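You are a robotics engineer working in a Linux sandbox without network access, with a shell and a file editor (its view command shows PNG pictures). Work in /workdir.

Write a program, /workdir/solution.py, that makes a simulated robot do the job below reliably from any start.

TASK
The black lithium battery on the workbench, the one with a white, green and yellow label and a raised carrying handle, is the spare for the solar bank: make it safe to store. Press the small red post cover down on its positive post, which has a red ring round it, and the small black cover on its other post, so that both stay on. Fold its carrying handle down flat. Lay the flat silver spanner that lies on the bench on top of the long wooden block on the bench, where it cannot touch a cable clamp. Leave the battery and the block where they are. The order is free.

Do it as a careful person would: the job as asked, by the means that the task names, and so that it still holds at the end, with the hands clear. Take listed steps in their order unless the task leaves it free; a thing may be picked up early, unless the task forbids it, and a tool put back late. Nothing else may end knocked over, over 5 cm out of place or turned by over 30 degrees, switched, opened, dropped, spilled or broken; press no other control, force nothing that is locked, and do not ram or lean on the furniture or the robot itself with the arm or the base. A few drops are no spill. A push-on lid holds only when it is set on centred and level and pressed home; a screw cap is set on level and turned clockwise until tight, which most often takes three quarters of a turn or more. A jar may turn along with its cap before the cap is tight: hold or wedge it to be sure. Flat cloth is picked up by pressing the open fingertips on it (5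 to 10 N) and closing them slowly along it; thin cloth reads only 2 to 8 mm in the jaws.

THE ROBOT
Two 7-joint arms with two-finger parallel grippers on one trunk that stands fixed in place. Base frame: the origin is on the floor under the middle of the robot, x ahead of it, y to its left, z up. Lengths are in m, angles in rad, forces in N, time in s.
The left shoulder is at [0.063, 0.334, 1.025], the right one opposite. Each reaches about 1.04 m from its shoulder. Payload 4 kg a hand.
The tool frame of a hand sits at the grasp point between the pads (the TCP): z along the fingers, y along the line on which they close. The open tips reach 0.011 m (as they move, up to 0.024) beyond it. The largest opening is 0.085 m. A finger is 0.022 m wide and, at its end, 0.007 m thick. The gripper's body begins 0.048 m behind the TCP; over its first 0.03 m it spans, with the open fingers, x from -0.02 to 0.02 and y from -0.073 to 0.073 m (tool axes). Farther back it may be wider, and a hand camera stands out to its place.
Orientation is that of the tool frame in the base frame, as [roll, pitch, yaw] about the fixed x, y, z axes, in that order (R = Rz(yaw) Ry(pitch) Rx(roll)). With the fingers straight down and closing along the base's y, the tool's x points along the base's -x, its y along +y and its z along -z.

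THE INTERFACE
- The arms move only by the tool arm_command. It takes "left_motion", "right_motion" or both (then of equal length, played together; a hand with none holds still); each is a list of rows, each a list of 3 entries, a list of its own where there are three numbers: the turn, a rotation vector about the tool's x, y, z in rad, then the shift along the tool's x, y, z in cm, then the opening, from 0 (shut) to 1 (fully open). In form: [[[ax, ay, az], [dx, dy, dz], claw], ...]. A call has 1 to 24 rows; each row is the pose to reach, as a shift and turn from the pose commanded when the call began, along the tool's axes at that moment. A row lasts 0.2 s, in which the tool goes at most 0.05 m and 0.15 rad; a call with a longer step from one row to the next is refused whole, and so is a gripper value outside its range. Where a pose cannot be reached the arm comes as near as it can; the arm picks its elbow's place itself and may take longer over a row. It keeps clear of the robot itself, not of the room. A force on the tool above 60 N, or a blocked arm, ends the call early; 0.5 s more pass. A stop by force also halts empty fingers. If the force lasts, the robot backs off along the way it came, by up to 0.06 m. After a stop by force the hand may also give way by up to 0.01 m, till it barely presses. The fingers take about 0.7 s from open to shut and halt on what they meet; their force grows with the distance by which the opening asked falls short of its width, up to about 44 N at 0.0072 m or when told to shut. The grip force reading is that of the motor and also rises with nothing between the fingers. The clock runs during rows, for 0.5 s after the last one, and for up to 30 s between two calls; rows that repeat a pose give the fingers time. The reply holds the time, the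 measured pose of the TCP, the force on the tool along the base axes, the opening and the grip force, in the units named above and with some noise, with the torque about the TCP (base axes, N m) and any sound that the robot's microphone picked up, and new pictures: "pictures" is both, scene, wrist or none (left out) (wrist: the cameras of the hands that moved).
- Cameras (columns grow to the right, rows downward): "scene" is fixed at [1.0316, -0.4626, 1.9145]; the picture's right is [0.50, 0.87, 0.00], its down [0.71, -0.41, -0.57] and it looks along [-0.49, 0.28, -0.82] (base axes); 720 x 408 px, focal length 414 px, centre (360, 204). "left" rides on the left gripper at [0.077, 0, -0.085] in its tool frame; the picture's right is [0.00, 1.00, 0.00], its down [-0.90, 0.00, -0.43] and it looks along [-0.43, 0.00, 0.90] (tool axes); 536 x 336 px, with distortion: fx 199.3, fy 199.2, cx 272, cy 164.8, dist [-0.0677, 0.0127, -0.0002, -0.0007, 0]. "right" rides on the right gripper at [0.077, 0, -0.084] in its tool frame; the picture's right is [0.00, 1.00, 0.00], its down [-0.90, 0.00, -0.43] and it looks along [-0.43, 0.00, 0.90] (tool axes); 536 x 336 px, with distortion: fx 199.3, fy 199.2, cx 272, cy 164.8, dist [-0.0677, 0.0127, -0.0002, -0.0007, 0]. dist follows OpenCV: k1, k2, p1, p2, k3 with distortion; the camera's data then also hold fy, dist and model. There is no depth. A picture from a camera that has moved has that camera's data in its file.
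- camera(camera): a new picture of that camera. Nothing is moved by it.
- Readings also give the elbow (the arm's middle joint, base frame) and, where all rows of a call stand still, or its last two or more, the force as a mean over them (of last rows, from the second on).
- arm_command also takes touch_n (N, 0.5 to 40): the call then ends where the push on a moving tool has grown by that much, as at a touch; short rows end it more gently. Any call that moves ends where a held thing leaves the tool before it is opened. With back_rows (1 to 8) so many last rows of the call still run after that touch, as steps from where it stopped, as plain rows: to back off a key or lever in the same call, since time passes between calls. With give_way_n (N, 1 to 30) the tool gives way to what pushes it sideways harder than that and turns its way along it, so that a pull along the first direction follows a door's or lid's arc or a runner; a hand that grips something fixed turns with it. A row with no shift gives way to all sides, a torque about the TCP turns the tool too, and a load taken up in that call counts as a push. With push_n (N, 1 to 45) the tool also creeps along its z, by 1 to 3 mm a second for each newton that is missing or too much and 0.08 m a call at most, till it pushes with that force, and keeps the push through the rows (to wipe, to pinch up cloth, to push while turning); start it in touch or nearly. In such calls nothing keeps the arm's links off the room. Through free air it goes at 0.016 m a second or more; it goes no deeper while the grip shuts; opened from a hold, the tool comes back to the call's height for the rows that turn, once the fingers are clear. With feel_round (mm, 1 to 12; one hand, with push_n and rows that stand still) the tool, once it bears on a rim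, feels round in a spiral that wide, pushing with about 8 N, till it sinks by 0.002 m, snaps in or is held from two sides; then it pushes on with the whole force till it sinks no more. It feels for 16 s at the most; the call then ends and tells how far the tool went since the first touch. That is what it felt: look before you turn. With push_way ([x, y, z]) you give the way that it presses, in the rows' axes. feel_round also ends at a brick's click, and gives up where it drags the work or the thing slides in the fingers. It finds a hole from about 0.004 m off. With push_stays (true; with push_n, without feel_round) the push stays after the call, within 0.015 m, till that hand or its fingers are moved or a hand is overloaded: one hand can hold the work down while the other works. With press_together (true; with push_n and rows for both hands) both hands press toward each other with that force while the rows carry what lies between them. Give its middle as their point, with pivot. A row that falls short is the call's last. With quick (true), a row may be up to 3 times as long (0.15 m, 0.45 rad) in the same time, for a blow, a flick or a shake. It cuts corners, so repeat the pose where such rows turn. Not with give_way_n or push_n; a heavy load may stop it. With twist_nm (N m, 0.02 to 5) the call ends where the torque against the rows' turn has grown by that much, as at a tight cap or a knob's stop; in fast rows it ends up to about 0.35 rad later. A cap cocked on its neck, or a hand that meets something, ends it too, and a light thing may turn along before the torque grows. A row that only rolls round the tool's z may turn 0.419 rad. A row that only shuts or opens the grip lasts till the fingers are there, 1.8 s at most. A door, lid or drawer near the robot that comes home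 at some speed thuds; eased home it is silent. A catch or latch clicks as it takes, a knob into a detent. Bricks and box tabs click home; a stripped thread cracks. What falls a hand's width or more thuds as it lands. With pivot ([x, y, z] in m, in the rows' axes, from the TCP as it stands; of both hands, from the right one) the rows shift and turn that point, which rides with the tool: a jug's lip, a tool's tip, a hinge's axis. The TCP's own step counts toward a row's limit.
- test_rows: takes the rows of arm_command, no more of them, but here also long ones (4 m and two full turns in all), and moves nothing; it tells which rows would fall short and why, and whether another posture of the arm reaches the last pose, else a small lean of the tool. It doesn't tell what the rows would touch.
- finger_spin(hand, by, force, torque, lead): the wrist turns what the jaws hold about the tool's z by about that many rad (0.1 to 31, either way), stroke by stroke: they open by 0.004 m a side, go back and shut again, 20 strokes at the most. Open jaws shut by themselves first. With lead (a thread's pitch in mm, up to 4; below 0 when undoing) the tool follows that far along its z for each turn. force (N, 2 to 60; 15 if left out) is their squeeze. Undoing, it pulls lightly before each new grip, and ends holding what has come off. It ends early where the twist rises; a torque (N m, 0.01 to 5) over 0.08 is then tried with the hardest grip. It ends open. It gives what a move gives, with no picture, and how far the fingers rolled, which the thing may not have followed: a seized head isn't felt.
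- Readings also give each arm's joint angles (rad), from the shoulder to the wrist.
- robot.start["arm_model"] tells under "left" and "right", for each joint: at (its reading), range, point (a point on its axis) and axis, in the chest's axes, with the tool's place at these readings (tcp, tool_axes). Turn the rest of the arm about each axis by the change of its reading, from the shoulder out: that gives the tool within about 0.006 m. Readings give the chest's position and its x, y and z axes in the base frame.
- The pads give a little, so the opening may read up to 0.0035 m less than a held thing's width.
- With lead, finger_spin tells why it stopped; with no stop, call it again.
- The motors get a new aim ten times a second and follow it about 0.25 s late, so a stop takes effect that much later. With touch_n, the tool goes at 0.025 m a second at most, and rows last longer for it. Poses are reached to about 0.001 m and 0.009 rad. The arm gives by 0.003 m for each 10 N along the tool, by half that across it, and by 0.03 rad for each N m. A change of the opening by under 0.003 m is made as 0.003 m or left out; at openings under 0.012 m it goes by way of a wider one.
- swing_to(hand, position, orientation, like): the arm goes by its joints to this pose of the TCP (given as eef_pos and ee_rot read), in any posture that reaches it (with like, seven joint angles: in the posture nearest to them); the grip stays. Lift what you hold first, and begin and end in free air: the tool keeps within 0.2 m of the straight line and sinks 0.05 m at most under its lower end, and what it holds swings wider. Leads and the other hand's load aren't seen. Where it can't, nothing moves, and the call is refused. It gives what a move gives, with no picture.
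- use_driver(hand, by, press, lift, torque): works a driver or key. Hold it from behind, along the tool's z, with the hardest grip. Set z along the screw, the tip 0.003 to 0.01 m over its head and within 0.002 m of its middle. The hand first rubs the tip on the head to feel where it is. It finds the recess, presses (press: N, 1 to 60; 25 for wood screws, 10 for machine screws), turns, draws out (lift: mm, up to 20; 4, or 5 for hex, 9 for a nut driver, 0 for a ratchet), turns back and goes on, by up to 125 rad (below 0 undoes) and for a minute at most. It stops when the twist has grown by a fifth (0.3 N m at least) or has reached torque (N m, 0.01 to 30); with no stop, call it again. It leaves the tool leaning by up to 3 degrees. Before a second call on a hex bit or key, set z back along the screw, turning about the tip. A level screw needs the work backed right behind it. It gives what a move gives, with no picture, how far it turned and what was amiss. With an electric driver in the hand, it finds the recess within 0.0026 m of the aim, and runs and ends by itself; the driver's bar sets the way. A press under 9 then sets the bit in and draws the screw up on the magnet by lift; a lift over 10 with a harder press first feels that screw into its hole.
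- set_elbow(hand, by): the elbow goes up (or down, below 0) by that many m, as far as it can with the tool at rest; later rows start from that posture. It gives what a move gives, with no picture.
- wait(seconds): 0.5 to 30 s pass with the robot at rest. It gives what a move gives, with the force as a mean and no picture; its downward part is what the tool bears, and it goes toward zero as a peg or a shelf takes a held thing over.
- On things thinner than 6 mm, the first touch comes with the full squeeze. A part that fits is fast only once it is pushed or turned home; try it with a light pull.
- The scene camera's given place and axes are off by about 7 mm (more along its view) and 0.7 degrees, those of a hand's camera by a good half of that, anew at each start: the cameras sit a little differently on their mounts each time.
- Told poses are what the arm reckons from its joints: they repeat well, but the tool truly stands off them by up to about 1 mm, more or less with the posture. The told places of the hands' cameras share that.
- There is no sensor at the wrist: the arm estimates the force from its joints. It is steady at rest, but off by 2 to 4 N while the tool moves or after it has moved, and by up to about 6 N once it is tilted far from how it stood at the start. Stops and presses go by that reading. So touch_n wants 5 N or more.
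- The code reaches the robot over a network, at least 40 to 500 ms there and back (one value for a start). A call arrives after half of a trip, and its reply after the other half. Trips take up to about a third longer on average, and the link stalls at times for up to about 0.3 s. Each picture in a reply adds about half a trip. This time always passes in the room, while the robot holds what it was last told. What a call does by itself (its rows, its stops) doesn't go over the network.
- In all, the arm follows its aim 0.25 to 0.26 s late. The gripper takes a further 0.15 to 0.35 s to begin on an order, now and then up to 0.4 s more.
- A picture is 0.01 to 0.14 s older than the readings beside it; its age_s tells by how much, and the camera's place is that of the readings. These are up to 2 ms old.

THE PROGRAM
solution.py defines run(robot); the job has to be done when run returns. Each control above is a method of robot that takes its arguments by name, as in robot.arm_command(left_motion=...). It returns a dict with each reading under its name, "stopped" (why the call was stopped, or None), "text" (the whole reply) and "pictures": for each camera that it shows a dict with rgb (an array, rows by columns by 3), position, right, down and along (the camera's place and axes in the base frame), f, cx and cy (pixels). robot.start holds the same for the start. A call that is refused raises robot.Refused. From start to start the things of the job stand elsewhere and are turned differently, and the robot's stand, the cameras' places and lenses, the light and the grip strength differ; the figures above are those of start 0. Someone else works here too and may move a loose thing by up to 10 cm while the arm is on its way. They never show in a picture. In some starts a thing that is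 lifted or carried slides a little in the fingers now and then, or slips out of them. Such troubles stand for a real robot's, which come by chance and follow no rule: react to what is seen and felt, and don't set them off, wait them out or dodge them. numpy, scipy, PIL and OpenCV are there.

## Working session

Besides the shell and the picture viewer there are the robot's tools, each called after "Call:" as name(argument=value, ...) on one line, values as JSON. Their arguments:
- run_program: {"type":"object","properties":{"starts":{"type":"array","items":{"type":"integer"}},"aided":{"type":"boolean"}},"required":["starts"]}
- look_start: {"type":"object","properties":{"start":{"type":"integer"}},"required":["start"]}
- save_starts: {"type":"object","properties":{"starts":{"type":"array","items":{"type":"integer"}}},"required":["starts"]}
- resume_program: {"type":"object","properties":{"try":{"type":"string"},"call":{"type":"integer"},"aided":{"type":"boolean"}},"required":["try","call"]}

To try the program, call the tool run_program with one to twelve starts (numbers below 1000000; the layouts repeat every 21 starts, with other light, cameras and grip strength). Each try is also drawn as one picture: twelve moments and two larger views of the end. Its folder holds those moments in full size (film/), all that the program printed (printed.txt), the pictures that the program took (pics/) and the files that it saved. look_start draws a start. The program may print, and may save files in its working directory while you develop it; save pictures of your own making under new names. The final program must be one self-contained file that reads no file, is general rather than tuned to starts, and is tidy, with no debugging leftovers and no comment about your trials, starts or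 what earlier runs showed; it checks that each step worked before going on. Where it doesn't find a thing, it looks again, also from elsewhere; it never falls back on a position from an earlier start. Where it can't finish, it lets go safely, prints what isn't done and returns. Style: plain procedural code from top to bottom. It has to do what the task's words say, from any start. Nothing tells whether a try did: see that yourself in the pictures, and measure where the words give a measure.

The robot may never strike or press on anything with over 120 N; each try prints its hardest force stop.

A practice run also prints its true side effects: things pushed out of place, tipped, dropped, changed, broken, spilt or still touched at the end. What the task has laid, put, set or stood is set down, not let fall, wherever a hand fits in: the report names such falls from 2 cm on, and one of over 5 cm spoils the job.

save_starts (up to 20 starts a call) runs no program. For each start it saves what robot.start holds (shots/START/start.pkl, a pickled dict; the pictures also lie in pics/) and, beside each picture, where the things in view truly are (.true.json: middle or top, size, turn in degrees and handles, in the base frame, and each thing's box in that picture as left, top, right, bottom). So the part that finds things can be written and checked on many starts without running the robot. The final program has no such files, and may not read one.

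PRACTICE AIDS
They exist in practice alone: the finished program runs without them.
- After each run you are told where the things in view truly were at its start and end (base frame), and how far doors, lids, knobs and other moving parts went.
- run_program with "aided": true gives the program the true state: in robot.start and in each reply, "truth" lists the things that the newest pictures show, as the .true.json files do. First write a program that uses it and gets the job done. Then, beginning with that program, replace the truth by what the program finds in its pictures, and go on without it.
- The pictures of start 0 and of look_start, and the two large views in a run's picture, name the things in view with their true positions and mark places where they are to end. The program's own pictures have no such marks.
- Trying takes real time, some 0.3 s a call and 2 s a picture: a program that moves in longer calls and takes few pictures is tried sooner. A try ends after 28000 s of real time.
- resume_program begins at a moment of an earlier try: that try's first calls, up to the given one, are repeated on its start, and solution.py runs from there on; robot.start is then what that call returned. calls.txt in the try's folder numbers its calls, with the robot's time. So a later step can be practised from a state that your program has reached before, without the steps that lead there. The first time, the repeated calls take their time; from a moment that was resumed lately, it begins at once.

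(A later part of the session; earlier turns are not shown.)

```bash
cd /workdir && cat dev/parts/1_head.py dev/parts/2_*.py
```

```text
"""Makes the spare battery safe to store: handle flat, spanner on the block, both post covers on.

A place is (x, y, yaw) on the bench, and heights count from the bench top. A loose thing's place goes on with
the height of what it lies on and its tilt from upright; a tilted cover has its closed end toward its yaw.
A pose of a hand is (x, y, z, yaw, lean): at yaw 0 its camera is on the far side,
and a positive lean points the fingers toward the camera's side.
"""
import cv2
import numpy as np
from scipy.optimize import minimize
from scipy.spatial.transform import Rotation

# The things, each in its own frame.
BATTERY_SIZE = np.array([0.174, 0.342, 0.190])
POST_TOPS = {"red": np.array([0.056, 0.129, 0.193]), "black": np.array([0.056, -0.129, 0.193])}
DISPLAY_MIDDLE, DISPLAY_SIZE, BUTTON_CLEARANCE = np.array([0.049, -0.012, 0.190]), (0.019, 0.048), 0.007
HANDLE_PIVOT, HANDLE_LENGTH, HANDLE_SPAN, HANDLE_RADIUS = np.array([-0.012, 0, 0.196]), 0.052, 0.15, 0.006
COVER_RADIUS, COVER_TOP_RADIUS, COVER_MOUTH = 0.013, 0.0107, 0.0087
COVER_HEIGHT, COVER_LIP, COVER_SEAT = 0.024, 0.003, 0.176
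SPANNER_LENGTH, SPANNER_WIDTH, SPANNER_HEIGHT = 0.173, 0.013, 0.006
BLOCK_SIZE, LEANING = np.array([0.200, 0.089, 0.038]), 0.016
BOXES = {"battery": BATTERY_SIZE, "block": BLOCK_SIZE}
WIDTHS = {"spanner": SPANNER_WIDTH, "red": 2 * COVER_RADIUS, "black": 2 * COVER_RADIUS}
HEIGHTS = {"spanner": SPANNER_HEIGHT, "red": COVER_HEIGHT, "black": COVER_HEIGHT}
LEAST_SCORES = {"battery": 0.17, "block": 0.55, "spanner": 0.75, "red": 0.5, "black": 0.5}
WORK_MIDDLE, WORK_SIZE = (0.55, 0.0), (0.7, 1.8)
ATTEMPTS = 10

# The robot. Its hand is modelled by balls (x, y, z, radius) in the tool frame.
SIDES = {"left": 1, "right": -1}
SHOULDERS = {hand: np.array([0.063, side * 0.334, 1.025]) for hand, side in SIDES.items()}
UPPER_ARM, FOREARM, WRIST_TO_TCP, ARM_FOLDED, ARM_SPAN = 0.421, 0.314, 0.31, 0.27, 0.715
WRIST_BEND, WRIST_TURN, REST_HEIGHT = 1.93, 2.3, 1.2
EITHER_WAY, ANY_WAY = np.array([0, np.pi]), np.radians(np.arange(0, 360, 10))
LEANS = np.array([0, 0.15, 0.3, 0.45, 0.6, 0.75, 0.9, 1.05, -0.15, -0.3, -0.4])
FINGER_BALLS = np.array([[0, side * y, z, r] for side in (-1, 1) for y, z, r in ((0.026, 0.012, 0.013), (0.034, -0.02, 0.016))])
BODY_BALLS = np.array([[0, -0.052, -0.06, 0.02], [0, 0.052, -0.06, 0.02], [0, 0, -0.09, 0.04], [-0.03, 0, -0.085, 0.027],
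                       [0, 0, -0.13, 0.042], [0, 0, -0.18, 0.043], [0, 0, -0.23, 0.046], [0.072, 0, -0.095, 0.026],
                       [0.055, -0.03, -0.15, 0.022], [0.055, 0.03, -0.15, 0.022]])
SPANNER_BALLS = np.array([[x, 0, 0.02, 0.015] for x in (-0.075, -0.04, 0.04, 0.075)])
UP = np.array([0, 0, 1.0, 0, 0])

# What is known so far: the last places of things, which of them have to be looked for and how the bench looked at first;
# each hand's camera error, last pose and opening told and what it holds; the last readings.
WORLD, MISSING, FIRST_VIEWS = {}, set(), []
MOUNTS, AIMS, CLAWS, HELD, READINGS = {}, {}, {}, {}, {}


# ---------------------------------------------------------------- geometry

def turn_z(angle):
    c, s = np.cos(angle), np.sin(angle)
    return np.array([[c, -s, 0], [s, c, 0], [0, 0, 1.0]])


def wrapped(angle, period=2 * np.pi):
    return (angle + period / 2) % period - period / 2


def placed(place, points):
    """Points of a thing's own frame, in the base frame."""
    return np.asarray(points) @ turn_z(place[2]).T + [place[0], place[1], WORLD["bench"]]


def local(place, points):
    """Points of the base frame, in a thing's own frame."""
    return (np.asarray(points) - [place[0], place[1], WORLD["bench"]]) @ turn_z(place[2])


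def middle_of(place, height):
    return placed(place, [0, 0, place[3] + height / 2])


def grid(middle, size, step, z):
    x, y = (middle[k] - size[k] / 2 + step * np.arange(round(size[k] / step) + 1) for k in (0, 1))
    return np.stack(np.broadcast_arrays(x[:, None], y[None, :], z), -1)


def circle(middle, radius, count):
    """Points on a level circle and the outward direction at each."""
    angles = np.arange(count) * 2 * np.pi / count
    outward = np.column_stack([np.cos(angles), np.sin(angles), np.zeros(count)])
    return middle + radius * outward, outward


def rectangle(middle, size, spacing):
    """Points on a level rectangle and the outward direction at each."""
    points, outward = [], []
    for axis, other in ((0, 1), (1, 0)):
        for way in (np.eye(3)[axis], -np.eye(3)[axis]):
            for share in np.linspace(-0.42, 0.42, max(3, int(size[other] / spacing))):
                points.append(middle + way * size[axis] / 2 + share * size[other] * np.eye(3)[other])
                outward.append(way)
    return np.array(points), np.array(outward)


def climb(score, guess, steps):
    """The best (score, values) near a guess."""
    guess, steps = np.array(guess, float), np.array(steps, float)
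    simplex = np.vstack([np.zeros(len(guess)), np.eye(len(guess))])
    best = minimize(lambda x: -score(guess + x * steps), simplex[0], method="Nelder-Mead",
                    options={"initial_simplex": simplex, "xatol": 0.02, "fatol": 1e-4, "maxfev": 250})
    return -best.fun, guess + best.x * steps


def best_of(found):
    return max(found, key=lambda entry: entry[0])


# ---------------------------------------------------------------- the hand cameras

def blur(image, sigma):
    return cv2.GaussianBlur(image, (0, 0), sigma)


def tip_reach(opening):
    """How far the fingertips stand beyond the TCP."""
    return 0.0243 - 2.45 * (opening - 0.012) ** 2


def make_view(hand, reply):
    """A hand's picture with its camera's data. Its channels are log brightness, warmth (R/B) and redness (RB/GG)."""
    view = dict(reply["pictures"][hand], hand=hand, slack=np.zeros(6), tcp=np.array(reply[hand + "_eef_pos"], float),
                tool=Rotation.from_euler("xyz", reply[hand + "_ee_rot"]).as_matrix())
    view["told"] = Rotation.from_matrix(np.column_stack([view[key] for key in ("right", "down", "along")])).as_matrix()
    view["K"] = np.array([[view["f"], 0, view["cx"]], [0, view.get("fy", view["f"]), view["cy"]], [0, 0, 1.0]])
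    view["dist"] = np.array(view.get("dist", np.zeros(5)), float)
    log = np.log(blur(view["rgb"].astype(np.float32), 0.6) + 10)
    view["channels"] = np.dstack([log.mean(2), log[..., 0] - log[..., 2], log[..., 0] + log[..., 2] - 2 * log[..., 1]])
    view["free"] = free_pixels(view, reply[hand + "_opening"])
    return view


def camera_pose(view):
    error = MOUNTS[view["hand"]] + view["slack"]
    return view["position"] + view["told"] @ error[:3], view["told"] @ cv2.Rodrigues(error[3:])[0]


def project(view, points):
    origin, axes = camera_pose(view)
    seen = (np.asarray(points, float) - origin) @ axes
    depth = np.maximum(seen[..., 2], 1e-3)
    x, y = np.clip(seen[..., 0] / depth, -3, 3), np.clip(seen[..., 1] / depth, -3, 3)
    k1, k2, p1, p2, k3 = view["dist"]
    r2 = x * x + y * y
    gain = 1 + r2 * (k1 + r2 * (k2 + r2 * k3))
    u = x * gain + 2 * p1 * x * y + p2 * (r2 + 2 * x * x)
    v = y * gain + p1 * (r2 + 2 * y * y) + 2 * p2 * x * y
    return np.stack([u, v], -1) * np.diag(view["K"])[:2] + view["K"][:2, 2] - 0.5


def lens_rays(view, pixels):
    flat = cv2.undistortPointsIter(pixels.reshape(-1, 1, 2) + 0.5, view["K"], view["dist"], None, None,
                                   (cv2.TERM_CRITERIA_COUNT, 20, 0))[:, 0]
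    return np.column_stack([flat, np.ones(len(flat))])


def free_pixels(view, opening):
    """The part of the picture that the hand's own fingers leave free."""
    half, tip = opening / 2, tip_reach(opening) + 0.002
    mask = np.full(view["rgb"].shape[:2], 255, np.uint8)
    for side in (-1, 1):
        finger = [(x, side * y, z) for x in (-0.013, 0.013) for y in (half - 0.002, half + 0.016) for z in (tip, tip - 0.05)]
        links = [(x, side * y, z) for x in (-0.021, 0.021)
                 for y, z in ((half - 0.002, tip - 0.04), (half + 0.034, tip - 0.035), (0.078, -0.075), (0, -0.075))]
        for part in (finger, links):
            outline = project(view, view["tcp"] + np.array(part) @ view["tool"].T)
            cv2.fillConvexPoly(mask, cv2.convexHull(np.round(outline).astype(np.int32)), 0)
    mask[int(project(view, view["tcp"] + view["tool"] @ [0, 0, -0.045])[1]):] = 0
    return mask


def read(view, points):
    """The channels at points in the room, and whether each point is in the free part of the picture."""
    pixels = project(view, points).astype(np.float32)
    sheet = pixels if pixels.ndim == 3 else pixels.reshape(1, -1, 2)
    values = cv2.remap(view["channels"], sheet, None, cv2.INTER_LINEAR, borderMode=cv2.BORDER_REPLICATE)
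    seen = cv2.remap(view["free"], sheet, None, cv2.INTER_LINEAR) == 255
    return values.reshape(pixels.shape[:-1] + (3,)), seen.reshape(pixels.shape[:-1])


def slant(view, points):
    sight = points - camera_pose(view)[0]
    return np.linalg.norm(sight[..., :2], axis=-1) / np.maximum(-sight[..., 2], 1e-3)


# ---------------------------------------------------------------- the bench's height and the cameras' mounts, from the wood's grain

def grain(values, coarse):
    detail = blur(values[..., 0], 0.7) - blur(values[..., 0], coarse)
    return detail / (np.sqrt(blur(detail * detail, coarse)) + 0.015)


def find_bench_height(views):
    """The height at which the pictures agree best."""
    heights, agreement = np.arange(0.65, 0.95, 0.01), []
    for z in heights:
        maps = [read(view, grid((0.65, 0), (0.7, 1.6), 0.008, z)) for view in views]
        maps = np.array([grain(values, 3) * seen for values, seen in maps])
        agreement.append((maps.sum(0) ** 2 - (maps ** 2).sum(0)).sum())
    return heights[np.argmax(agreement)]


def bare_wood(values, seen):
    warm = seen & (values[..., 1] > 0.3)
    if warm.sum() < 50:
        return warm
    return seen & (abs(values - np.median(values[warm], 0)) < [0.6, 0.28, 0.25]).all(2)


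def bench_matches(views):
    """For each pair of pictures: the rays to patches of grain that both show, and how well each patch fixes each direction."""
    step, size = 0.002, (17, 17)
    points = grid((0.65, 0), (0.7, 1.7), step, WORLD["bench"])
    maps, matches = [], []
    for view in views:
        values, seen = read(view, points)
        wood = bare_wood(values, seen & (slant(view, points) < 1.1))
        maps.append((np.clip(128 + 50 * grain(values, 5) * seen, 0, 255).astype(np.uint8),
                     cv2.blur(wood.astype(np.float32), (23, 23)) > 0.96))
    for pair in zip(*np.triu_indices(len(views), 1)):
        (first, first_wood), (second, second_wood) = maps[pair[0]], maps[pair[1]]
        corners = cv2.goodFeaturesToTrack(first, 200, 0.05, 8, mask=(first_wood & second_wood).astype(np.uint8), blockSize=11)
        if corners is None:
            continue
        tracked = cv2.calcOpticalFlowPyrLK(first, second, corners, None, winSize=size, maxLevel=2)[0]
        spots, weights = [], []
        for p, q in zip(corners[:, 0], tracked[:, 0]):
            if np.linalg.norm(p - q) < 12:
                patch, other = cv2.getRectSubPix(first, size, p), cv2.getRectSubPix(second, size, q)
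                if cv2.matchTemplate(patch, other, cv2.TM_CCOEFF_NORMED)[0, 0] > 0.75:
                    slopes = np.array(np.gradient((patch.astype(float) + other) / 2)).reshape(2, -1)
                    shape = slopes @ slopes.T
                    weights.append(np.linalg.cholesky(shape / (np.trace(shape) + 1e-6) + 1e-6 * np.eye(2)).T)
                    spots.append([points[0, 0] + [step * end[1], step * end[0], 0] for end in (p, q)])
        if len(spots) >= 5:
            rays = [lens_rays(views[k], project(views[k], ends)) for k, ends in zip(pair, np.swapaxes(spots, 0, 1))]
            matches.append((pair, rays, np.array(weights)))
    return matches


def bench_points(view, rays):
    """Where rays meet the bench, and how that changes with the camera's pose and with the bench's height."""
    origin, axes = camera_pose(view)
    sights = rays @ axes.T
    sights *= (WORLD["bench"] - origin[2]) / sights[:, 2:]
    slopes = sights[:, :2] / sights[:, 2:]
    flatten = np.concatenate([np.tile(np.eye(2), (len(rays), 1, 1)), -slopes[..., None]], 2)
    turned = np.stack([np.cross(axis, sights) for axis in axes.T], 2)
    return (origin + sights)[:, :2], np.concatenate([flatten @ axes, flatten @ turned], 2), slopes


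def calibrate(views):
    """Adjusts both mounts, the bench's height and, a little, each picture's own pose till the pictures agree on the grain."""
    WORLD["bench"] = find_bench_height(views)
    spread = np.r_[np.tile([0.003] * 3 + [0.006] * 3, 2), 1.0, np.tile([0.0005] * 3 + [0.0015] * 3, len(views))]
    for tolerance in (0.002, 0.0008, 0.0004):
        matches = bench_matches(views)
        for _ in range(5):
            state = np.r_[MOUNTS["left"], MOUNTS["right"], 0, np.concatenate([view["slack"] for view in views])]
            normal, pull = np.diag(spread ** -2.0), -state / spread ** 2
            for pair, rays, weights in matches:
                miss, rates = 0, np.zeros((len(weights), 2, len(state)))
                for sign, k, own_rays in zip((1, -1), pair, rays):
                    spots, by_pose, by_height = bench_points(views[k], own_rays)
                    for first in (0 if views[k]["hand"] == "left" else 6, 13 + 6 * k):
                        rates[..., first:first + 6] += sign * by_pose
                    rates[..., 12] += sign * by_height
                    miss = miss + sign * spots
                miss, rates = weights @ miss[..., None], weights @ rates
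                weighted = (0.3 * rates / (tolerance ** 2 + (miss ** 2).sum(1, keepdims=True))).reshape(-1, len(state))
                normal += weighted.T @ rates.reshape(-1, len(state))
                pull -= weighted.T @ miss.ravel()
            state += np.linalg.solve(normal, pull)
            MOUNTS.update(left=state[:6], right=state[6:12])
            WORLD["bench"] += state[12]
            for view, slack in zip(views, state[13:].reshape(-1, 6)):
                view["slack"] = slack
```

```bash
cd /workdir && cat dev/parts/3_find.py
```

```text
# ---------------------------------------------------------------- maps from above

def behind_battery(view, points):
    origin, points = local(WORLD["battery"], camera_pose(view)[0]), local(WORLD["battery"], points)
    below = BATTERY_SIZE[2] - points[..., 2:]
    hidden = np.zeros(points.shape[:-1], bool)
    for share in np.linspace(0, 1, 8):
        passed = points + np.clip(share * below / (origin[2] - points[..., 2:]), 0, 1) * (origin - points)
        hidden |= (abs(passed[..., :2]) < BATTERY_SIZE[:2] / 2 + 0.003).all(-1)
    return hidden & (below[..., 0] > 0)


def level_maps(views, height, step, middle, size):
    """Each picture laid out on a level plane, with a weight for how well it shows each point."""
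    points = grid(middle, size, step, WORLD["bench"] + height)
    maps = []
    for view in views:
        values, seen = read(view, points)
        slants = slant(view, points)
        seen &= slants < 1.3
        if height < BATTERY_SIZE[2]:
            seen[seen] = ~behind_battery(view, points[seen])
        maps.append((values, seen / (1 + 2 * slants ** 2)))
    return points, maps


def fused(maps, measure):
    return (sum(weight.T * measure(values).T for values, weight in maps) / (sum(weight.T for _, weight in maps) + 0.05)).T


def clear_views(views, point):
    point = np.array([point])
    return [view for view in views if read(view, point)[1][0] and not behind_battery(view, point)[0]
            and slant(view, point)[0] < 1.3]


def supported(points, base):
    """Where the middle of a thing may be that lies at this height: on the bench, the block or the battery, or leaning on the block."""
    box = "battery" if base == BATTERY_SIZE[2] else "block"
    if base == 0 or box not in WORLD:
        return base == 0
    return (abs(local(WORLD[box], points)[..., :2]) < (BOXES[box][:2] + SPANNER_LENGTH * (base == LEANING)) / 2).all(-1)


def kernel_axes(reach, step, yaw):
    ticks = np.arange(-int(reach / step) - 1, int(reach / step) + 2) * step
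    x, y = np.meshgrid(ticks, ticks, indexing="ij")
    return x * np.cos(yaw) + y * np.sin(yaw), y * np.cos(yaw) - x * np.sin(yaw)


def soft(depth, step):
    return np.clip(depth / step + 0.5, 0, 1)


def soft_box(a, b, length, width, step):
    return soft(length / 2 - abs(a), step) * soft(width / 2 - abs(b), step)


def mean_under(image, kernel):
    return cv2.filter2D(image.astype(np.float32), -1, (kernel / kernel.sum()).astype(np.float32), borderType=cv2.BORDER_CONSTANT)


def likeness(image, shape, support, floor):
    """The correlation of each neighbourhood with a shape; contrast below the floor counts for little."""
    share, mean = shape[support > 0].mean(), mean_under(image, support)
    spread = np.sqrt(np.maximum(mean_under(image * image, support) - mean * mean, 0) + floor ** 2)
    return (mean_under(image, shape) - mean) * np.sqrt(share / (1 - share)) / spread


def standing_out(values, size):
    """The channels less their median over a neighbourhood."""
    raised = values - np.array([2.3, -1.5, -1.5])
    return raised - cv2.medianBlur(np.clip(raised * 72, 0, 255).round().astype(np.uint8), size) / 72


def peaks(scores, points, yaws, count, apart):
    """The best few (score, place) in maps of scores, one map for each yaw."""
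    scores = np.array(scores)
    best, found = scores.max(0), []
    for _ in range(count):
        i, j = np.unravel_index(best.argmax(), best.shape)
        found.append((float(best[i, j]), np.r_[points[i, j, :2], yaws[scores[:, i, j].argmax()]]))
        best[np.linalg.norm(points - points[i, j], axis=-1) < apart] = -9
    return found


def edge_score(views, points, outward, reach, contrast, least):
    """The mean contrast across an outline; fewer points in view than the least lower it."""
    total, count = 0.0, 0
    for view in views:
        values, seen = read(view, np.array([points - reach * outward, points + reach * outward]))
        total += np.tanh(contrast(values[0] - values[1]))[seen.all(0)].sum()
        count += seen.all(0).sum()
    return total / max(count, least)


# ---------------------------------------------------------------- finding the things

def post_outline(colour):
    """The edges of a post's top, collar and ring, and the mix of channels that each stands out in."""
    top = POST_TOPS[colour]
    parts = [(*circle(top, 0.008, 12), (1, 0, 0)), (*circle(top - [0, 0, 0.019], 0.0165, 24), (1.5, 0, 0))]
    if colour == "red":
        parts.append((*circle(top - [0, 0, 0.023], 0.021, 32), (0, 1, 1)))
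    return parts


def marks_score(views, place, parts, reach):
    points, outward = (np.concatenate([part[k] for part in parts]) for k in (0, 1))
    mix = np.concatenate([np.tile(part[2], (len(part[0]), 1)) for part in parts])
    return edge_score(views, placed(place, points), outward @ turn_z(place[2]).T, reach,
                      lambda change: (change * mix).sum(1), 0.4 * len(points))


def battery_marks():
    return [(*rectangle(DISPLAY_MIDDLE, DISPLAY_SIZE, 0.003), (1.5, 0, 0))] + post_outline("red") + post_outline("black")


def fit_battery(views, place, parts, may_turn):
    free, fixed = np.split(place, [3 if may_turn else 2])
    for reach in (0.004, 0.0012):
        quality, free = climb(lambda guess: marks_score(views, np.r_[guess, fixed], parts, reach),
                              free, [reach, reach, 8 * reach][:len(free)])
    return quality, np.r_[free, fixed]


def find_battery(views, middle, size):
    """A grey top with a bright display between two posts, one of them ringed with red."""
    step = 0.005
    points, maps = level_maps(views, BATTERY_SIZE[2], step, middle, size)
    grey = fused(maps, lambda values: np.clip((0.5 - values[..., 1]) / 0.25, 0, 1))
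    spots = fused(maps, lambda values: np.clip(blur(values[..., 0], 0.7) - blur(values[..., 0], 5), -0.1, 0.7))
    red = fused(maps, lambda values: np.clip(values[..., 2] - 0.1, 0, 0.4))
    yaws, scores = np.radians(np.arange(0, 360, 5)), []
    for yaw in yaws:
        a, b = kernel_axes(0.19, step, yaw)
        display = soft_box(a - DISPLAY_MIDDLE[0], b - DISPLAY_MIDDLE[1], *DISPLAY_SIZE, step)
        plus, minus = (np.hypot(a - POST_TOPS[colour][0], b - POST_TOPS[colour][1]) for colour in ("red", "black"))
        marks = (mean_under(spots * grey, display) + mean_under(spots, np.minimum(plus, minus) < 0.014)
                 + mean_under(red, plus < 0.025) - mean_under(red, minus < 0.025))
        scores.append(marks * mean_under(grey, soft_box(a, b, 0.15, 0.30, step)))
    found = []
    for match, place in peaks(scores, points, yaws, 3, 0.03):
        quality, place = fit_battery(views, place, battery_marks(), True)
        print("  battery", place.round(4), "%.2f %.2f" % (match, quality))  # DEV
        found.append((match * quality, place))
    return best_of(found)


def cover_contrast(view, colour, place, reach):
    """How a cover's colour stands out at the points of its outline that are in view.
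    On the battery only the dark side of the black cover shows, between its lip and its top."""
    middle, axis = middle_of(place, COVER_HEIGHT), turn_z(place[2]) @ [np.sin(place[4]), 0, np.cos(place[4])]
    sight = middle - camera_pose(view)[0]
    reach = max(reach, np.linalg.norm(sight) / view["f"])
    across = np.cross(sight, axis + [1e-4, 2e-4, 0])
    ways = np.array([across, np.cross(across, sight)])
    angles = (np.arange(32) + 0.5) * np.pi / 16
    outward = np.column_stack([np.cos(angles), np.sin(angles)]) @ (ways / np.linalg.norm(ways, axis=1, keepdims=True))
    radial = outward - np.outer(outward @ axis, axis)
    radial /= np.linalg.norm(radial, axis=1, keepdims=True)
    rims = np.array([middle + (height - COVER_HEIGHT / 2) * axis + radius * radial
                     for height, radius in ((0, COVER_RADIUS), (COVER_LIP, COVER_RADIUS), (COVER_HEIGHT, COVER_TOP_RADIUS))])
    outline, mix = rims[(rims * outward).sum(2).argmax(0), np.arange(32)], (0, 0, 1.25) if colour == "red" else (-1, -0.75, 0)
    if colour == "black" and place[3] == BATTERY_SIZE[2]:
        near = outward @ axis < 0
        outline = np.vstack([rims[2, near], rims[2, near] - (COVER_HEIGHT - COVER_LIP) * axis])
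        outward, mix = np.vstack([-outward[near], outward[near]]), (-2.5, 0, 0)
    values, seen = read(view, np.array([outline - reach * outward, outline + reach * outward]))
    return 2 * np.tanh((values[0] - values[1]) @ mix)[seen.all(0)]


def cover_score(views, colour, place, reach):
    contrast = np.concatenate([[]] + [cover_contrast(view, colour, place, reach) for view in views])
    return contrast.sum() / max(len(contrast), 24)


def fit_cover(views, colour, place):
    free, fixed = np.split(place, [3 if place[4] == np.pi / 2 else 2])
    for reach in (0.004, 0.0008):
        quality, free = climb(lambda guess: cover_score(views, colour, np.r_[guess, fixed], reach),
                              free, [reach, reach, 80 * reach][:len(free)])
    return quality, np.r_[free, fixed]


def cover_posture(views, colour, place):
    """The place of a cover with its tilt: it stands, on its head if its dark mouth shows on top, or it lies on its side."""
    mix = (-3, 0, 0) if colour == "red" else (-3, 4, 0)
    mouth = edge_score(views, *circle(middle_of(place, 2 * COVER_HEIGHT), COVER_MOUTH, 16), 0.002, lambda change: change @ mix, 16)
    ways = [(0, np.pi * (mouth > 0.5))] + [(yaw, np.pi / 2) for yaw in np.arange(8) * np.pi / 4]
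    fits = [fit_cover(views, colour, np.r_[place[:2], yaw, place[3], tilt]) for yaw, tilt in ways]
    print("  ways %.2f" % mouth, np.round([f[0] for f in fits], 2))  # DEV
    return best_of(fits)[1]


def find_cover(views, colour, middle, size, base):
    """A small round spot of the cover's colour, all by itself. What was there while the cover lay elsewhere doesn't count."""
    def coloured(values):
        change = standing_out(values, 25)
        if colour == "red":
            return np.clip((change[..., 2] - 0.1) / 0.4, 0, 1)
        if base == BATTERY_SIZE[2]:
            return np.clip(-change[..., 0] / 0.4, 0, 1)
        return np.clip(-(change[..., 0] + change[..., 1] / 2) / 0.5, 0, 1) * np.clip(-change[..., 1] / 0.25, 0, 1)

    step = 0.003
    points, maps = level_maps(views, base + COVER_HEIGHT / 2, step, middle, size)
    radius = np.hypot(*kernel_axes(0.04, step, 0))
    scores = likeness(fused(maps, coloured), soft(0.014 - radius, step), radius < 0.04, 0.1) * supported(points, base)
    found = []
    for match, place in peaks([scores], points, [0], 3, 0.04):
        spot = np.r_[place[:2], points[0, 0, 2]]
        quality, place = fit_cover(clear_views(views, spot), colour, np.r_[place, base, 0])
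        if colour in WORLD and np.linalg.norm(place[:2] - WORLD[colour + " at first"][:2]) > 0.04:
            quality -= max(cover_score(clear_views(FIRST_VIEWS, spot), colour, place, 0.003), 0)
        remoteness = max(np.linalg.norm(place[:2] - WORLD["battery"][:2]) - 0.55, 0)
        found.append((match * quality - remoteness, place))
    print("  cover", colour, best_of(found)[1].round(4), np.round([f[0] for f in found], 2))  # DEV
    return best_of(found)


def spanner_shape(a, b, step):
    ring = soft(0.0025 - abs(np.hypot(a + 0.075, b) - 0.009), step)
    fork = soft(0.0145 - np.hypot(a - 0.071, b), step) * (1 - soft_box(a - 0.083, b, 0.03, 0.013, step))
    return np.max([soft_box(a + 0.003, b, 0.128, SPANNER_WIDTH, step), ring, fork], 0)


def find_spanner(views, middle, size, base):
    """The spanner's shape in something colourless that is not much darker than the wood."""
    def steel(values):
        change = standing_out(values, 17)
        return np.clip(-change[..., 1], -0.05, 0.45) * np.clip((change[..., 0] + 0.7) / 0.4, 0, 1)

    step = 0.003
    points, maps = level_maps(views, base + SPANNER_HEIGHT / 2, step, middle, size)
    image = fused(maps, steel).astype(np.float32)
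    yaws, scores = np.radians(np.arange(0, 180, 4)), []
    for yaw in yaws:
        a, b = kernel_axes(0.115, step, yaw)
        either_way = (spanner_shape(a, b, step) + spanner_shape(-a, b, step)) / 2
        scores.append(likeness(image, either_way, soft_box(a, b, 0.21, 0.045, step), 0.04))
    around = grid((0, 0), (0.2, 0.04), 0.002, 0)
    shape = spanner_shape(around[..., 0], around[..., 1], step)
    shape = (shape - shape.mean()) / shape.std()

    def score(place):
        cells = (placed(place, around) - points[0, 0])[..., 1::-1] / step
        patch = cv2.remap(image, cells.astype(np.float32), None, cv2.INTER_LINEAR)
        return (patch * shape).mean() / np.hypot(patch.std(), 0.04)

    fits = [climb(score, place + [0, 0, turn], [0.004, 0.004, 0.03])
            for _, place in peaks(np.array(scores) * supported(points, base), points, yaws, 3, 0.06) for turn in (0, np.pi)]
    quality, place = best_of(fits)
    print("  spanner", base, place.round(4), np.round([f[0] for f in fits], 2))  # DEV
    return quality, np.r_[place, base, 0]


def agreement(maps):
    """How well the fine detail of the pictures agrees: high where the surface lies in the maps' plane."""
    details = np.array([(weight > 0) * grain(values, 3) for values, weight in maps])
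    count = sum(weight > 0 for _, weight in maps)
    return (details.sum(0) ** 2 - (details ** 2).sum(0)) / (count * (count - 1) + 0.5)


def edge_tensor(values):
    slopes = np.gradient(values * [1, 1.5, 1.5], axis=(0, 1))
    tensor = np.dstack([(slopes[i] * slopes[j]).sum(2) for i, j in ((0, 0), (0, 1), (1, 1))])
    return tensor / (tensor[..., :1] + tensor[..., 2:] + 0.08 ** 2)


def fit_block(views, place):
    points, outward = rectangle(np.array([0, 0, BLOCK_SIZE[2]]), BLOCK_SIZE, 0.005)

    def score(guess):
        return edge_score(views, placed(guess, points), outward @ turn_z(guess[2]).T, 0.0025,
                          lambda change: 4 * np.linalg.norm(change, axis=1), 0.5 * len(points))

    shifts = grid((0, 0), (0.032, 0.032), 0.004, 0).reshape(-1, 3) @ turn_z(place[2]).T
    guesses = sorted((place + shift + [0, 0, turn] for shift in shifts for turn in (-0.08, -0.04, 0, 0.04, 0.08)), key=score)
    return best_of([climb(score, guess, [0.0025, 0.0025, 0.025]) for guess in guesses[-3:]])


def find_block(views, middle, size):
    """A wooden rectangle on which the pictures agree at the block's height rather than at the bench's."""
    step = 0.004
    points, maps = level_maps(views, BLOCK_SIZE[2], step, middle, size)
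    wooden = fused(maps, lambda values: np.clip(values[..., 1] / 0.3, 0, 1) * np.clip((0.6 - values[..., 2]) / 0.2, 0, 1))
    edges = fused(maps, edge_tensor)
    if "spanner" in WORLD and WORLD["spanner"][3] == BLOCK_SIZE[2]:
        covered = (abs(local(WORLD["spanner"], points)[..., :2]) < [SPANNER_LENGTH / 2 + step, 0.02]).all(-1)
        wooden[covered], edges[covered] = 1, 0
    raised = wooden * (agreement(maps) - 0.5 * agreement(level_maps(views, 0, step, middle, size)[1]) + 0.3)
    yaws, scores = np.radians(np.arange(0, 180, 3)), []
    for yaw in yaws:
        a, b = kernel_axes(0.135, step, yaw)
        c, s = np.cos(yaw), np.sin(yaw)
        top, inner, outer = (soft_box(a, b, *(BLOCK_SIZE[:2] + extra), step) for extra in (0, -0.02, 0.04))
        ends = mean_under(edges @ [c * c, 2 * c * s, s * s], soft_box(abs(a) - BLOCK_SIZE[0] / 2, b, step, 0.08, step))
        sides = mean_under(edges @ [s * s, -2 * c * s, c * c], soft_box(a, abs(b) - BLOCK_SIZE[1] / 2, 0.19, step, step))
        scores.append(np.sqrt(np.maximum(ends * sides, 0)) - 0.5 * mean_under(edges @ [1, 0, 1] + 1 - wooden, inner)
                      + 0.7 * (mean_under(raised, top) - mean_under(raised, outer - top)))
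    found = []
    for match, place in peaks(scores, points, yaws, 3, 0.03):
        quality, place = fit_block(clear_views(views, placed(place, [0, 0, BLOCK_SIZE[2]])), place)
        found.append(((match + quality) / 2, place))
        print("   blk %.2f %.2f" % (match, quality), place.round(3))  # DEV
    print("  block", best_of(found)[1].round(4), np.round([f[0] for f in found], 2))  # DEV
    return best_of(found)


def find(name, views, middle=WORK_MIDDLE, size=WORK_SIZE):
    """Looks for a thing in part of the pictures and notes its place; tells whether it was there."""
    if name in BOXES:
        score, place = (find_battery if name == "battery" else find_block)(views, middle, size)
    else:
        if name == "spanner":
            found = [find_spanner(views, middle, size, base) for base in (0, LEANING, BLOCK_SIZE[2])]
        else:
            found = [find_cover(views, name, middle, size, base) for base in (0, BLOCK_SIZE[2], BATTERY_SIZE[2])]
        score, place = best_of([(score * supported(middle_of(place, 0), place[3]) - 0.02 * (place[3] > 0), place) for score, place in found])
    if score < LEAST_SCORES[name]:
        return False
    WORLD[name] = place
    WORLD.setdefault(name + " at first", place.copy())
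    MISSING.discard(name)
    return True
```

```bash
cd /workdir && cat dev/parts/4_move.py
```

```text
# ---------------------------------------------------------------- reach and room

def tool_axes(poses):
    poses = np.asarray(poses)
    turns = Rotation.from_euler("yz", (poses[..., [4, 3]] * [-1, 1]).reshape(-1, 2)).as_matrix()
    return (turns * [1, -1, -1]).reshape(poses.shape[:-1] + (3, 3))


def pose_for(point, yaw, lean, grip=(0, 0, 0.02)):
    """The pose that brings a point of the tool frame, the grip, to a point in the room."""
    poses = np.stack(np.broadcast_arrays(*np.transpose(point), yaw, lean), -1).astype(float)
    poses[..., :3] -= tool_axes(poses) @ grip
    return poses


def facing(hand, point):
    return np.arctan2(point[1] - SHOULDERS[hand][1], point[0] - SHOULDERS[hand][0])


def wrists(hand, poses):
    return poses[..., :3] - WRIST_TO_TCP * tool_axes(poses)[..., 2] - SHOULDERS[hand]


def wrist_bend(hand, poses):
    """The angle between the forearm and the fingers with the elbow up, and how much a lean straightens it."""
    wrist, lean = wrists(hand, poses), poses[..., 4]
    span = np.clip(np.linalg.norm(wrist, axis=-1), ARM_FOLDED, ARM_SPAN)
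    slope = np.arcsin(wrist[..., 2] / span) - np.arccos((span ** 2 + FOREARM ** 2 - UPPER_ARM ** 2) / (2 * span * FOREARM))
    outward = np.cos(poses[..., 3] - np.arctan2(wrist[..., 1], wrist[..., 0]))
    return np.arccos(np.cos(slope) * np.sin(lean) * outward - np.sin(slope) * np.cos(lean)), outward


def within_reach(hand, poses):
    """The poses, leant outward and drawn level toward the shoulder as far as is needed."""
    poses = np.array(poses, float)
    for _ in range(3):
        bend, outward = wrist_bend(hand, poses)
        poses[..., 4] += 0.6 * outward * np.maximum(bend - WRIST_BEND, 0)
    wrist = wrists(hand, poses)
    allowed = np.sqrt(np.maximum(ARM_SPAN ** 2 - wrist[..., 2:] ** 2, 0.04))
    poses[..., :2] -= wrist[..., :2] * np.maximum(1 - allowed / np.linalg.norm(wrist[..., :2], axis=-1, keepdims=True), 0)
    return poses


def clearance(poses, balls):
    """The least gap between the balls and the battery, its handle or the block, at each pose."""
    middles = poses[..., None, :3] + balls[:, :3] @ np.swapaxes(tool_axes(poses), -1, -2)
    boxes = [(WORLD[name], size) for name, size in BOXES.items() if name in WORLD]
    if WORLD["handle up"]:
        boxes.append((WORLD["battery"], np.array([0.07, HANDLE_SPAN + 0.02, HANDLE_PIVOT[2] + HANDLE_LENGTH + HANDLE_RADIUS])))
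    gaps = [np.linalg.norm(np.maximum(abs(local(place, middles) - [0, 0, size[2] / 2]) - size / 2, 0), axis=-1) for place, size in boxes]
    return (np.min(gaps, 0) - balls[:, 3]).min(-1)


def easiest_pose(hand, point, yaws, lean, tips, shunned):
    """(cost, pose) for bringing the fingertips down to a point at the best of the yaws."""
    turns = wrapped(np.asarray(yaws) - facing(hand, point))
    poses = pose_for(point, facing(hand, point) + turns, lean)
    rises = np.linspace(0, max(WORLD["bench"] + 0.22 - point[2], 0.02), 6)
    way_down = within_reach(hand, poses[:, None] + rises[:, None] * UP)
    room = clearance(way_down, BODY_BALLS).min(1)
    span = np.linalg.norm(wrists(hand, poses + 0.035 * UP), axis=-1)
    spare = np.min([ARM_SPAN - span, span - ARM_FOLDED, 0.2 * (WRIST_BEND - wrist_bend(hand, poses + 0.035 * UP)[0])], 0)
    cost = 0.1 * abs(turns) + 40 * np.maximum(0.025 - room, 0) + 15 * np.maximum(0.02 - spare, 0) + 0.5 * max(lean, -1.6 * lean)
    if tips:
        cost += 40 * np.maximum(0.025 - clearance(way_down, FINGER_BALLS).min(1), 0)
    for failed in shunned:
        if np.linalg.norm(failed[:3] - point) < 0.04:
            cost += np.maximum(1 - abs(wrapped(poses[:, 3] - failed[3], np.pi)), 0)
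    cost[(abs(turns) > WRIST_TURN) | (room < 0.003) | (spare < 0)] = np.inf
    return cost.min(), poses[cost.argmin()]


def plan(source, ways, target, target_yaws, shunned=()):
    """A hand and its poses at two points, or None. Each way has the yaws that will do at the source
    and the angle by which what is carried is to be tilted. Poses like the shunned ones are avoided."""
    options = [(-np.inf, None)]
    for hand in SIDES:
        for yaws, tilt in ways:
            for lean in LEANS[(LEANS + tilt >= LEANS.min()) & (LEANS + tilt <= LEANS.max())]:
                first_cost, first = easiest_pose(hand, source, yaws, lean, True, shunned)
                second_cost, second = easiest_pose(hand, target, target_yaws, lean + tilt, False, shunned)
                options.append((-first_cost - second_cost - 0.3 * np.linalg.norm(source - SHOULDERS[hand]), (hand, first, second)))
    print("  plan %.2f" % best_of(options)[0], best_of(options)[1] and [np.round(x, 2) if k else x for k, x in enumerate(best_of(options)[1])])  # DEV
    return best_of(options)[1]


# ---------------------------------------------------------------- moving

def measured(hand):
    """The hand's pose as it is read, with the yaw and lean that it was told."""
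    return np.r_[READINGS[hand + "_eef_pos"], AIMS[hand][3:]]


def measured_axes(hand):
    return Rotation.from_euler("xyz", READINGS[hand + "_ee_rot"]).as_matrix()


def lowest_tip(hand):
    lean = AIMS[hand][4]
    return measured(hand)[2] - tip_reach(READINGS[hand + "_opening"]) * np.cos(lean) - 0.011 * abs(np.sin(lean))


def holds(hand, name):
    return abs(READINGS[hand + "_opening"] - WIDTHS[name]) < 0.005


def send(robot, hand, turns, shifts, **options):
    """One call through turns and shifts (tool axes), with rows put in where a step is long."""
    rows, last = [], np.zeros(6)
    for goal in np.hstack([turns, shifts]):
        count = int(max(np.linalg.norm((goal - last)[:3]) / 0.14, np.linalg.norm((goal - last)[3:]) / 0.048)) + 1
        rows += [[row[:3].tolist(), (100 * row[3:]).tolist(), CLAWS[hand]] for row in line(last, goal, count)]
        last = goal
    READINGS.update(robot.arm_command(**{hand + "_motion": rows[:24]}, **options))
    if hand in HELD:
        WORLD[HELD[hand]][:2] = measured(hand)[:2]
        if not holds(hand, HELD[hand]):
            del HELD[hand]


def stay(robot, hand, count, **options):
    send(robot, hand, np.zeros((count, 3)), np.zeros((count, 3)), **options)


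def line(start, goal, count):
    return np.linspace(start, goal, count + 1)[1:]


def follow(robot, hand, path, **options):
    """Goes through a row of poses. Tells whether it got to the last."""
    for poses in np.array_split(within_reach(hand, path), (len(path) + 19) // 20):
        axes = measured_axes(hand)
        turns = Rotation.from_matrix(axes.T @ tool_axes(poses)).as_rotvec()
        send(robot, hand, turns, (poses[:, :3] - measured(hand)[:3]) @ axes, **options)
        askew = np.linalg.norm(tool_axes(poses) - measured_axes(hand), axis=(1, 2))
        if READINGS["stopped"] or askew[-1] > 0.1 or np.linalg.norm((poses[-1] - measured(hand))[:3]) > 0.01:
            AIMS[hand] = np.r_[measured(hand)[:3], poses[askew.argmin(), 3:]]
            return False
        AIMS[hand] = poses[-1]
    return True


def move(robot, hand, goal, step=0.035, **options):
    start = measured(hand)
    count = int(max(np.linalg.norm(goal[:3] - start[:3]) / step, np.linalg.norm(goal[3:] - start[3:]) / 0.1)) + 1
    return follow(robot, hand, line(start, goal, count), **options)


def centre(robot, hand, spot):
    """Nudges the hand level till it stands over a spot."""
    for _ in range(3):
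        miss = np.r_[spot[:2] - measured(hand)[:2], 0]
        if not 0.0005 < np.linalg.norm(miss) < 0.01:
            return
        send(robot, hand, np.zeros((2, 3)), np.tile(miss @ measured_axes(hand), (2, 1)))


def shift(robot, hand, offset, step, **options):
    """Goes straight by an offset in the base frame."""
    count = min(int(np.linalg.norm(offset) / step) + 1, 24)
    send(robot, hand, np.zeros((count, 3)), line(np.zeros(3), offset @ measured_axes(hand), count), **options)
    AIMS[hand] = measured(hand)


def lower(robot, hand, depth, force, step=0.004):
    """Goes straight down by a depth, or till it touches with a force. Tells whether it touched."""
    shift(robot, hand, -depth * UP[:3], step, touch_n=force)
    return bool(READINGS["stopped"])


def downward(hand):
    return (-measured_axes(hand)[2]).tolist()


def fingertip(lean):
    """The lowest point of the shut fingers, in the tool frame."""
    return -0.011 * np.sign(lean), 0, tip_reach(0)


def set_claw(robot, hand, claw):
    if CLAWS[hand] != claw:
        CLAWS[hand] = claw
        stay(robot, hand, 5)


def resting_pose(hand):
    return np.array([0.42, SIDES[hand] * 0.56, REST_HEIGHT, 0, 0.2])


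def swing_to_rest(robot, hand):
    """Goes by the joints, into the posture with the elbow up and the wrist untwisted."""
    pose = resting_pose(hand)
    try:
        READINGS.update(robot.swing_to(hand=hand, position=pose[:3].tolist(),
                                       orientation=Rotation.from_matrix(tool_axes(pose)).as_euler("xyz").tolist(),
                                       like=[-SIDES[hand] * facing(hand, pose), 0.2, 0, 1.0, 0, 1.8, 0]))
    except robot.Refused:
        move(robot, hand, pose)
    AIMS[hand] = pose


def raised(pose, z):
    return pose + max(z - pose[2], 0) * UP


def park(robot, hand):
    if not np.array_equal(AIMS[hand], resting_pose(hand)):
        move(robot, hand, raised(AIMS[hand], REST_HEIGHT - 0.05))
        move(robot, hand, resting_pose(hand))
        swing_to_rest(robot, hand)


def travel(robot, hand, goal):
    """Goes up, across at the lowest height that is clear, and down with care; the other hand gets out of the way first."""
    park(robot, "left" if hand == "right" else "right")
    start = AIMS[hand]
    balls = np.vstack([FINGER_BALLS, BODY_BALLS] + [SPANNER_BALLS] * (HELD.get(hand) == "spanner"))
    for z in WORLD["bench"] + np.arange(0.10, 0.34, 0.02):
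        if clearance(within_reach(hand, line(raised(start, z), raised(goal, z), 40)), balls).min() > 0.025:
            break
    z = max(z, min(start[2], goal[2]))
    corners = [raised(start, z), raised(goal, z)]
    if not all(move(robot, hand, corner) for corner in corners if abs(corner - AIMS[hand]).max() > 0.002):
        return False
    return goal[2] > z - 0.002 or move(robot, hand, goal, touch_n=12)


def look(robot, hand):
    stay(robot, hand, 1, pictures="wrist")
    return make_view(hand, READINGS)


# ---------------------------------------------------------------- looking round

def survey(robot, forward=0.0):
    """Pictures of the whole bench from both hands, with the cameras turned every way."""
    views = []
    for hand, side in SIDES.items():
        park(robot, "left" if hand == "right" else "right")
        move(robot, hand, raised(AIMS[hand], REST_HEIGHT - 0.05))
        set_claw(robot, hand, 1.0)
        for x, y, z, yaw, lean in ((0.48, 0.58, 0, 0, 0.3), (0.54, 0.42, -0.04, np.pi / 2, 0.1), (0.48, 0.32, 0.01, 0, 0.3),
                                   (0.46, 0.08, 0.02, 0, 0.3), (0.54, 0.35, -0.04, -np.pi / 2, 0)):
            move(robot, hand, np.array([x + forward, side * y, REST_HEIGHT + z, side * yaw, lean]))
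            views.append(look(robot, hand))
    return views


def look_round(robot, spot):
    """Four pictures from round about a spot, taken by the nearer hand from as low as is safe."""
    hand = "left" if spot[1] > 0 else "right"
    views = []
    for ahead, aside in ((-0.09, -0.07), (0.03, -0.07), (0.03, 0.07), (-0.09, 0.07)):
        pose = np.array([max(spot[0] + ahead, 0.33), spot[1] + aside, WORLD["bench"] + 0.2, 0, 0.4])
        if clearance(pose, np.vstack([FINGER_BALLS, BODY_BALLS])) < 0.06:
            pose += 0.11 * UP
        travel(robot, hand, within_reach(hand, pose))
        set_claw(robot, hand, 1.0)
        views.append(look(robot, hand))
    return views


def locate(robot, name):
    """Looks for a thing if it is missing: round where it was last, then over the whole bench from two rows of places."""
    if name not in MISSING or name in WORLD and find(name, look_round(robot, WORLD[name]), WORLD[name], (0.5, 0.6)):
        return True
    return any(find(name, survey(robot, forward)) for forward in (0.07, -0.07))
```

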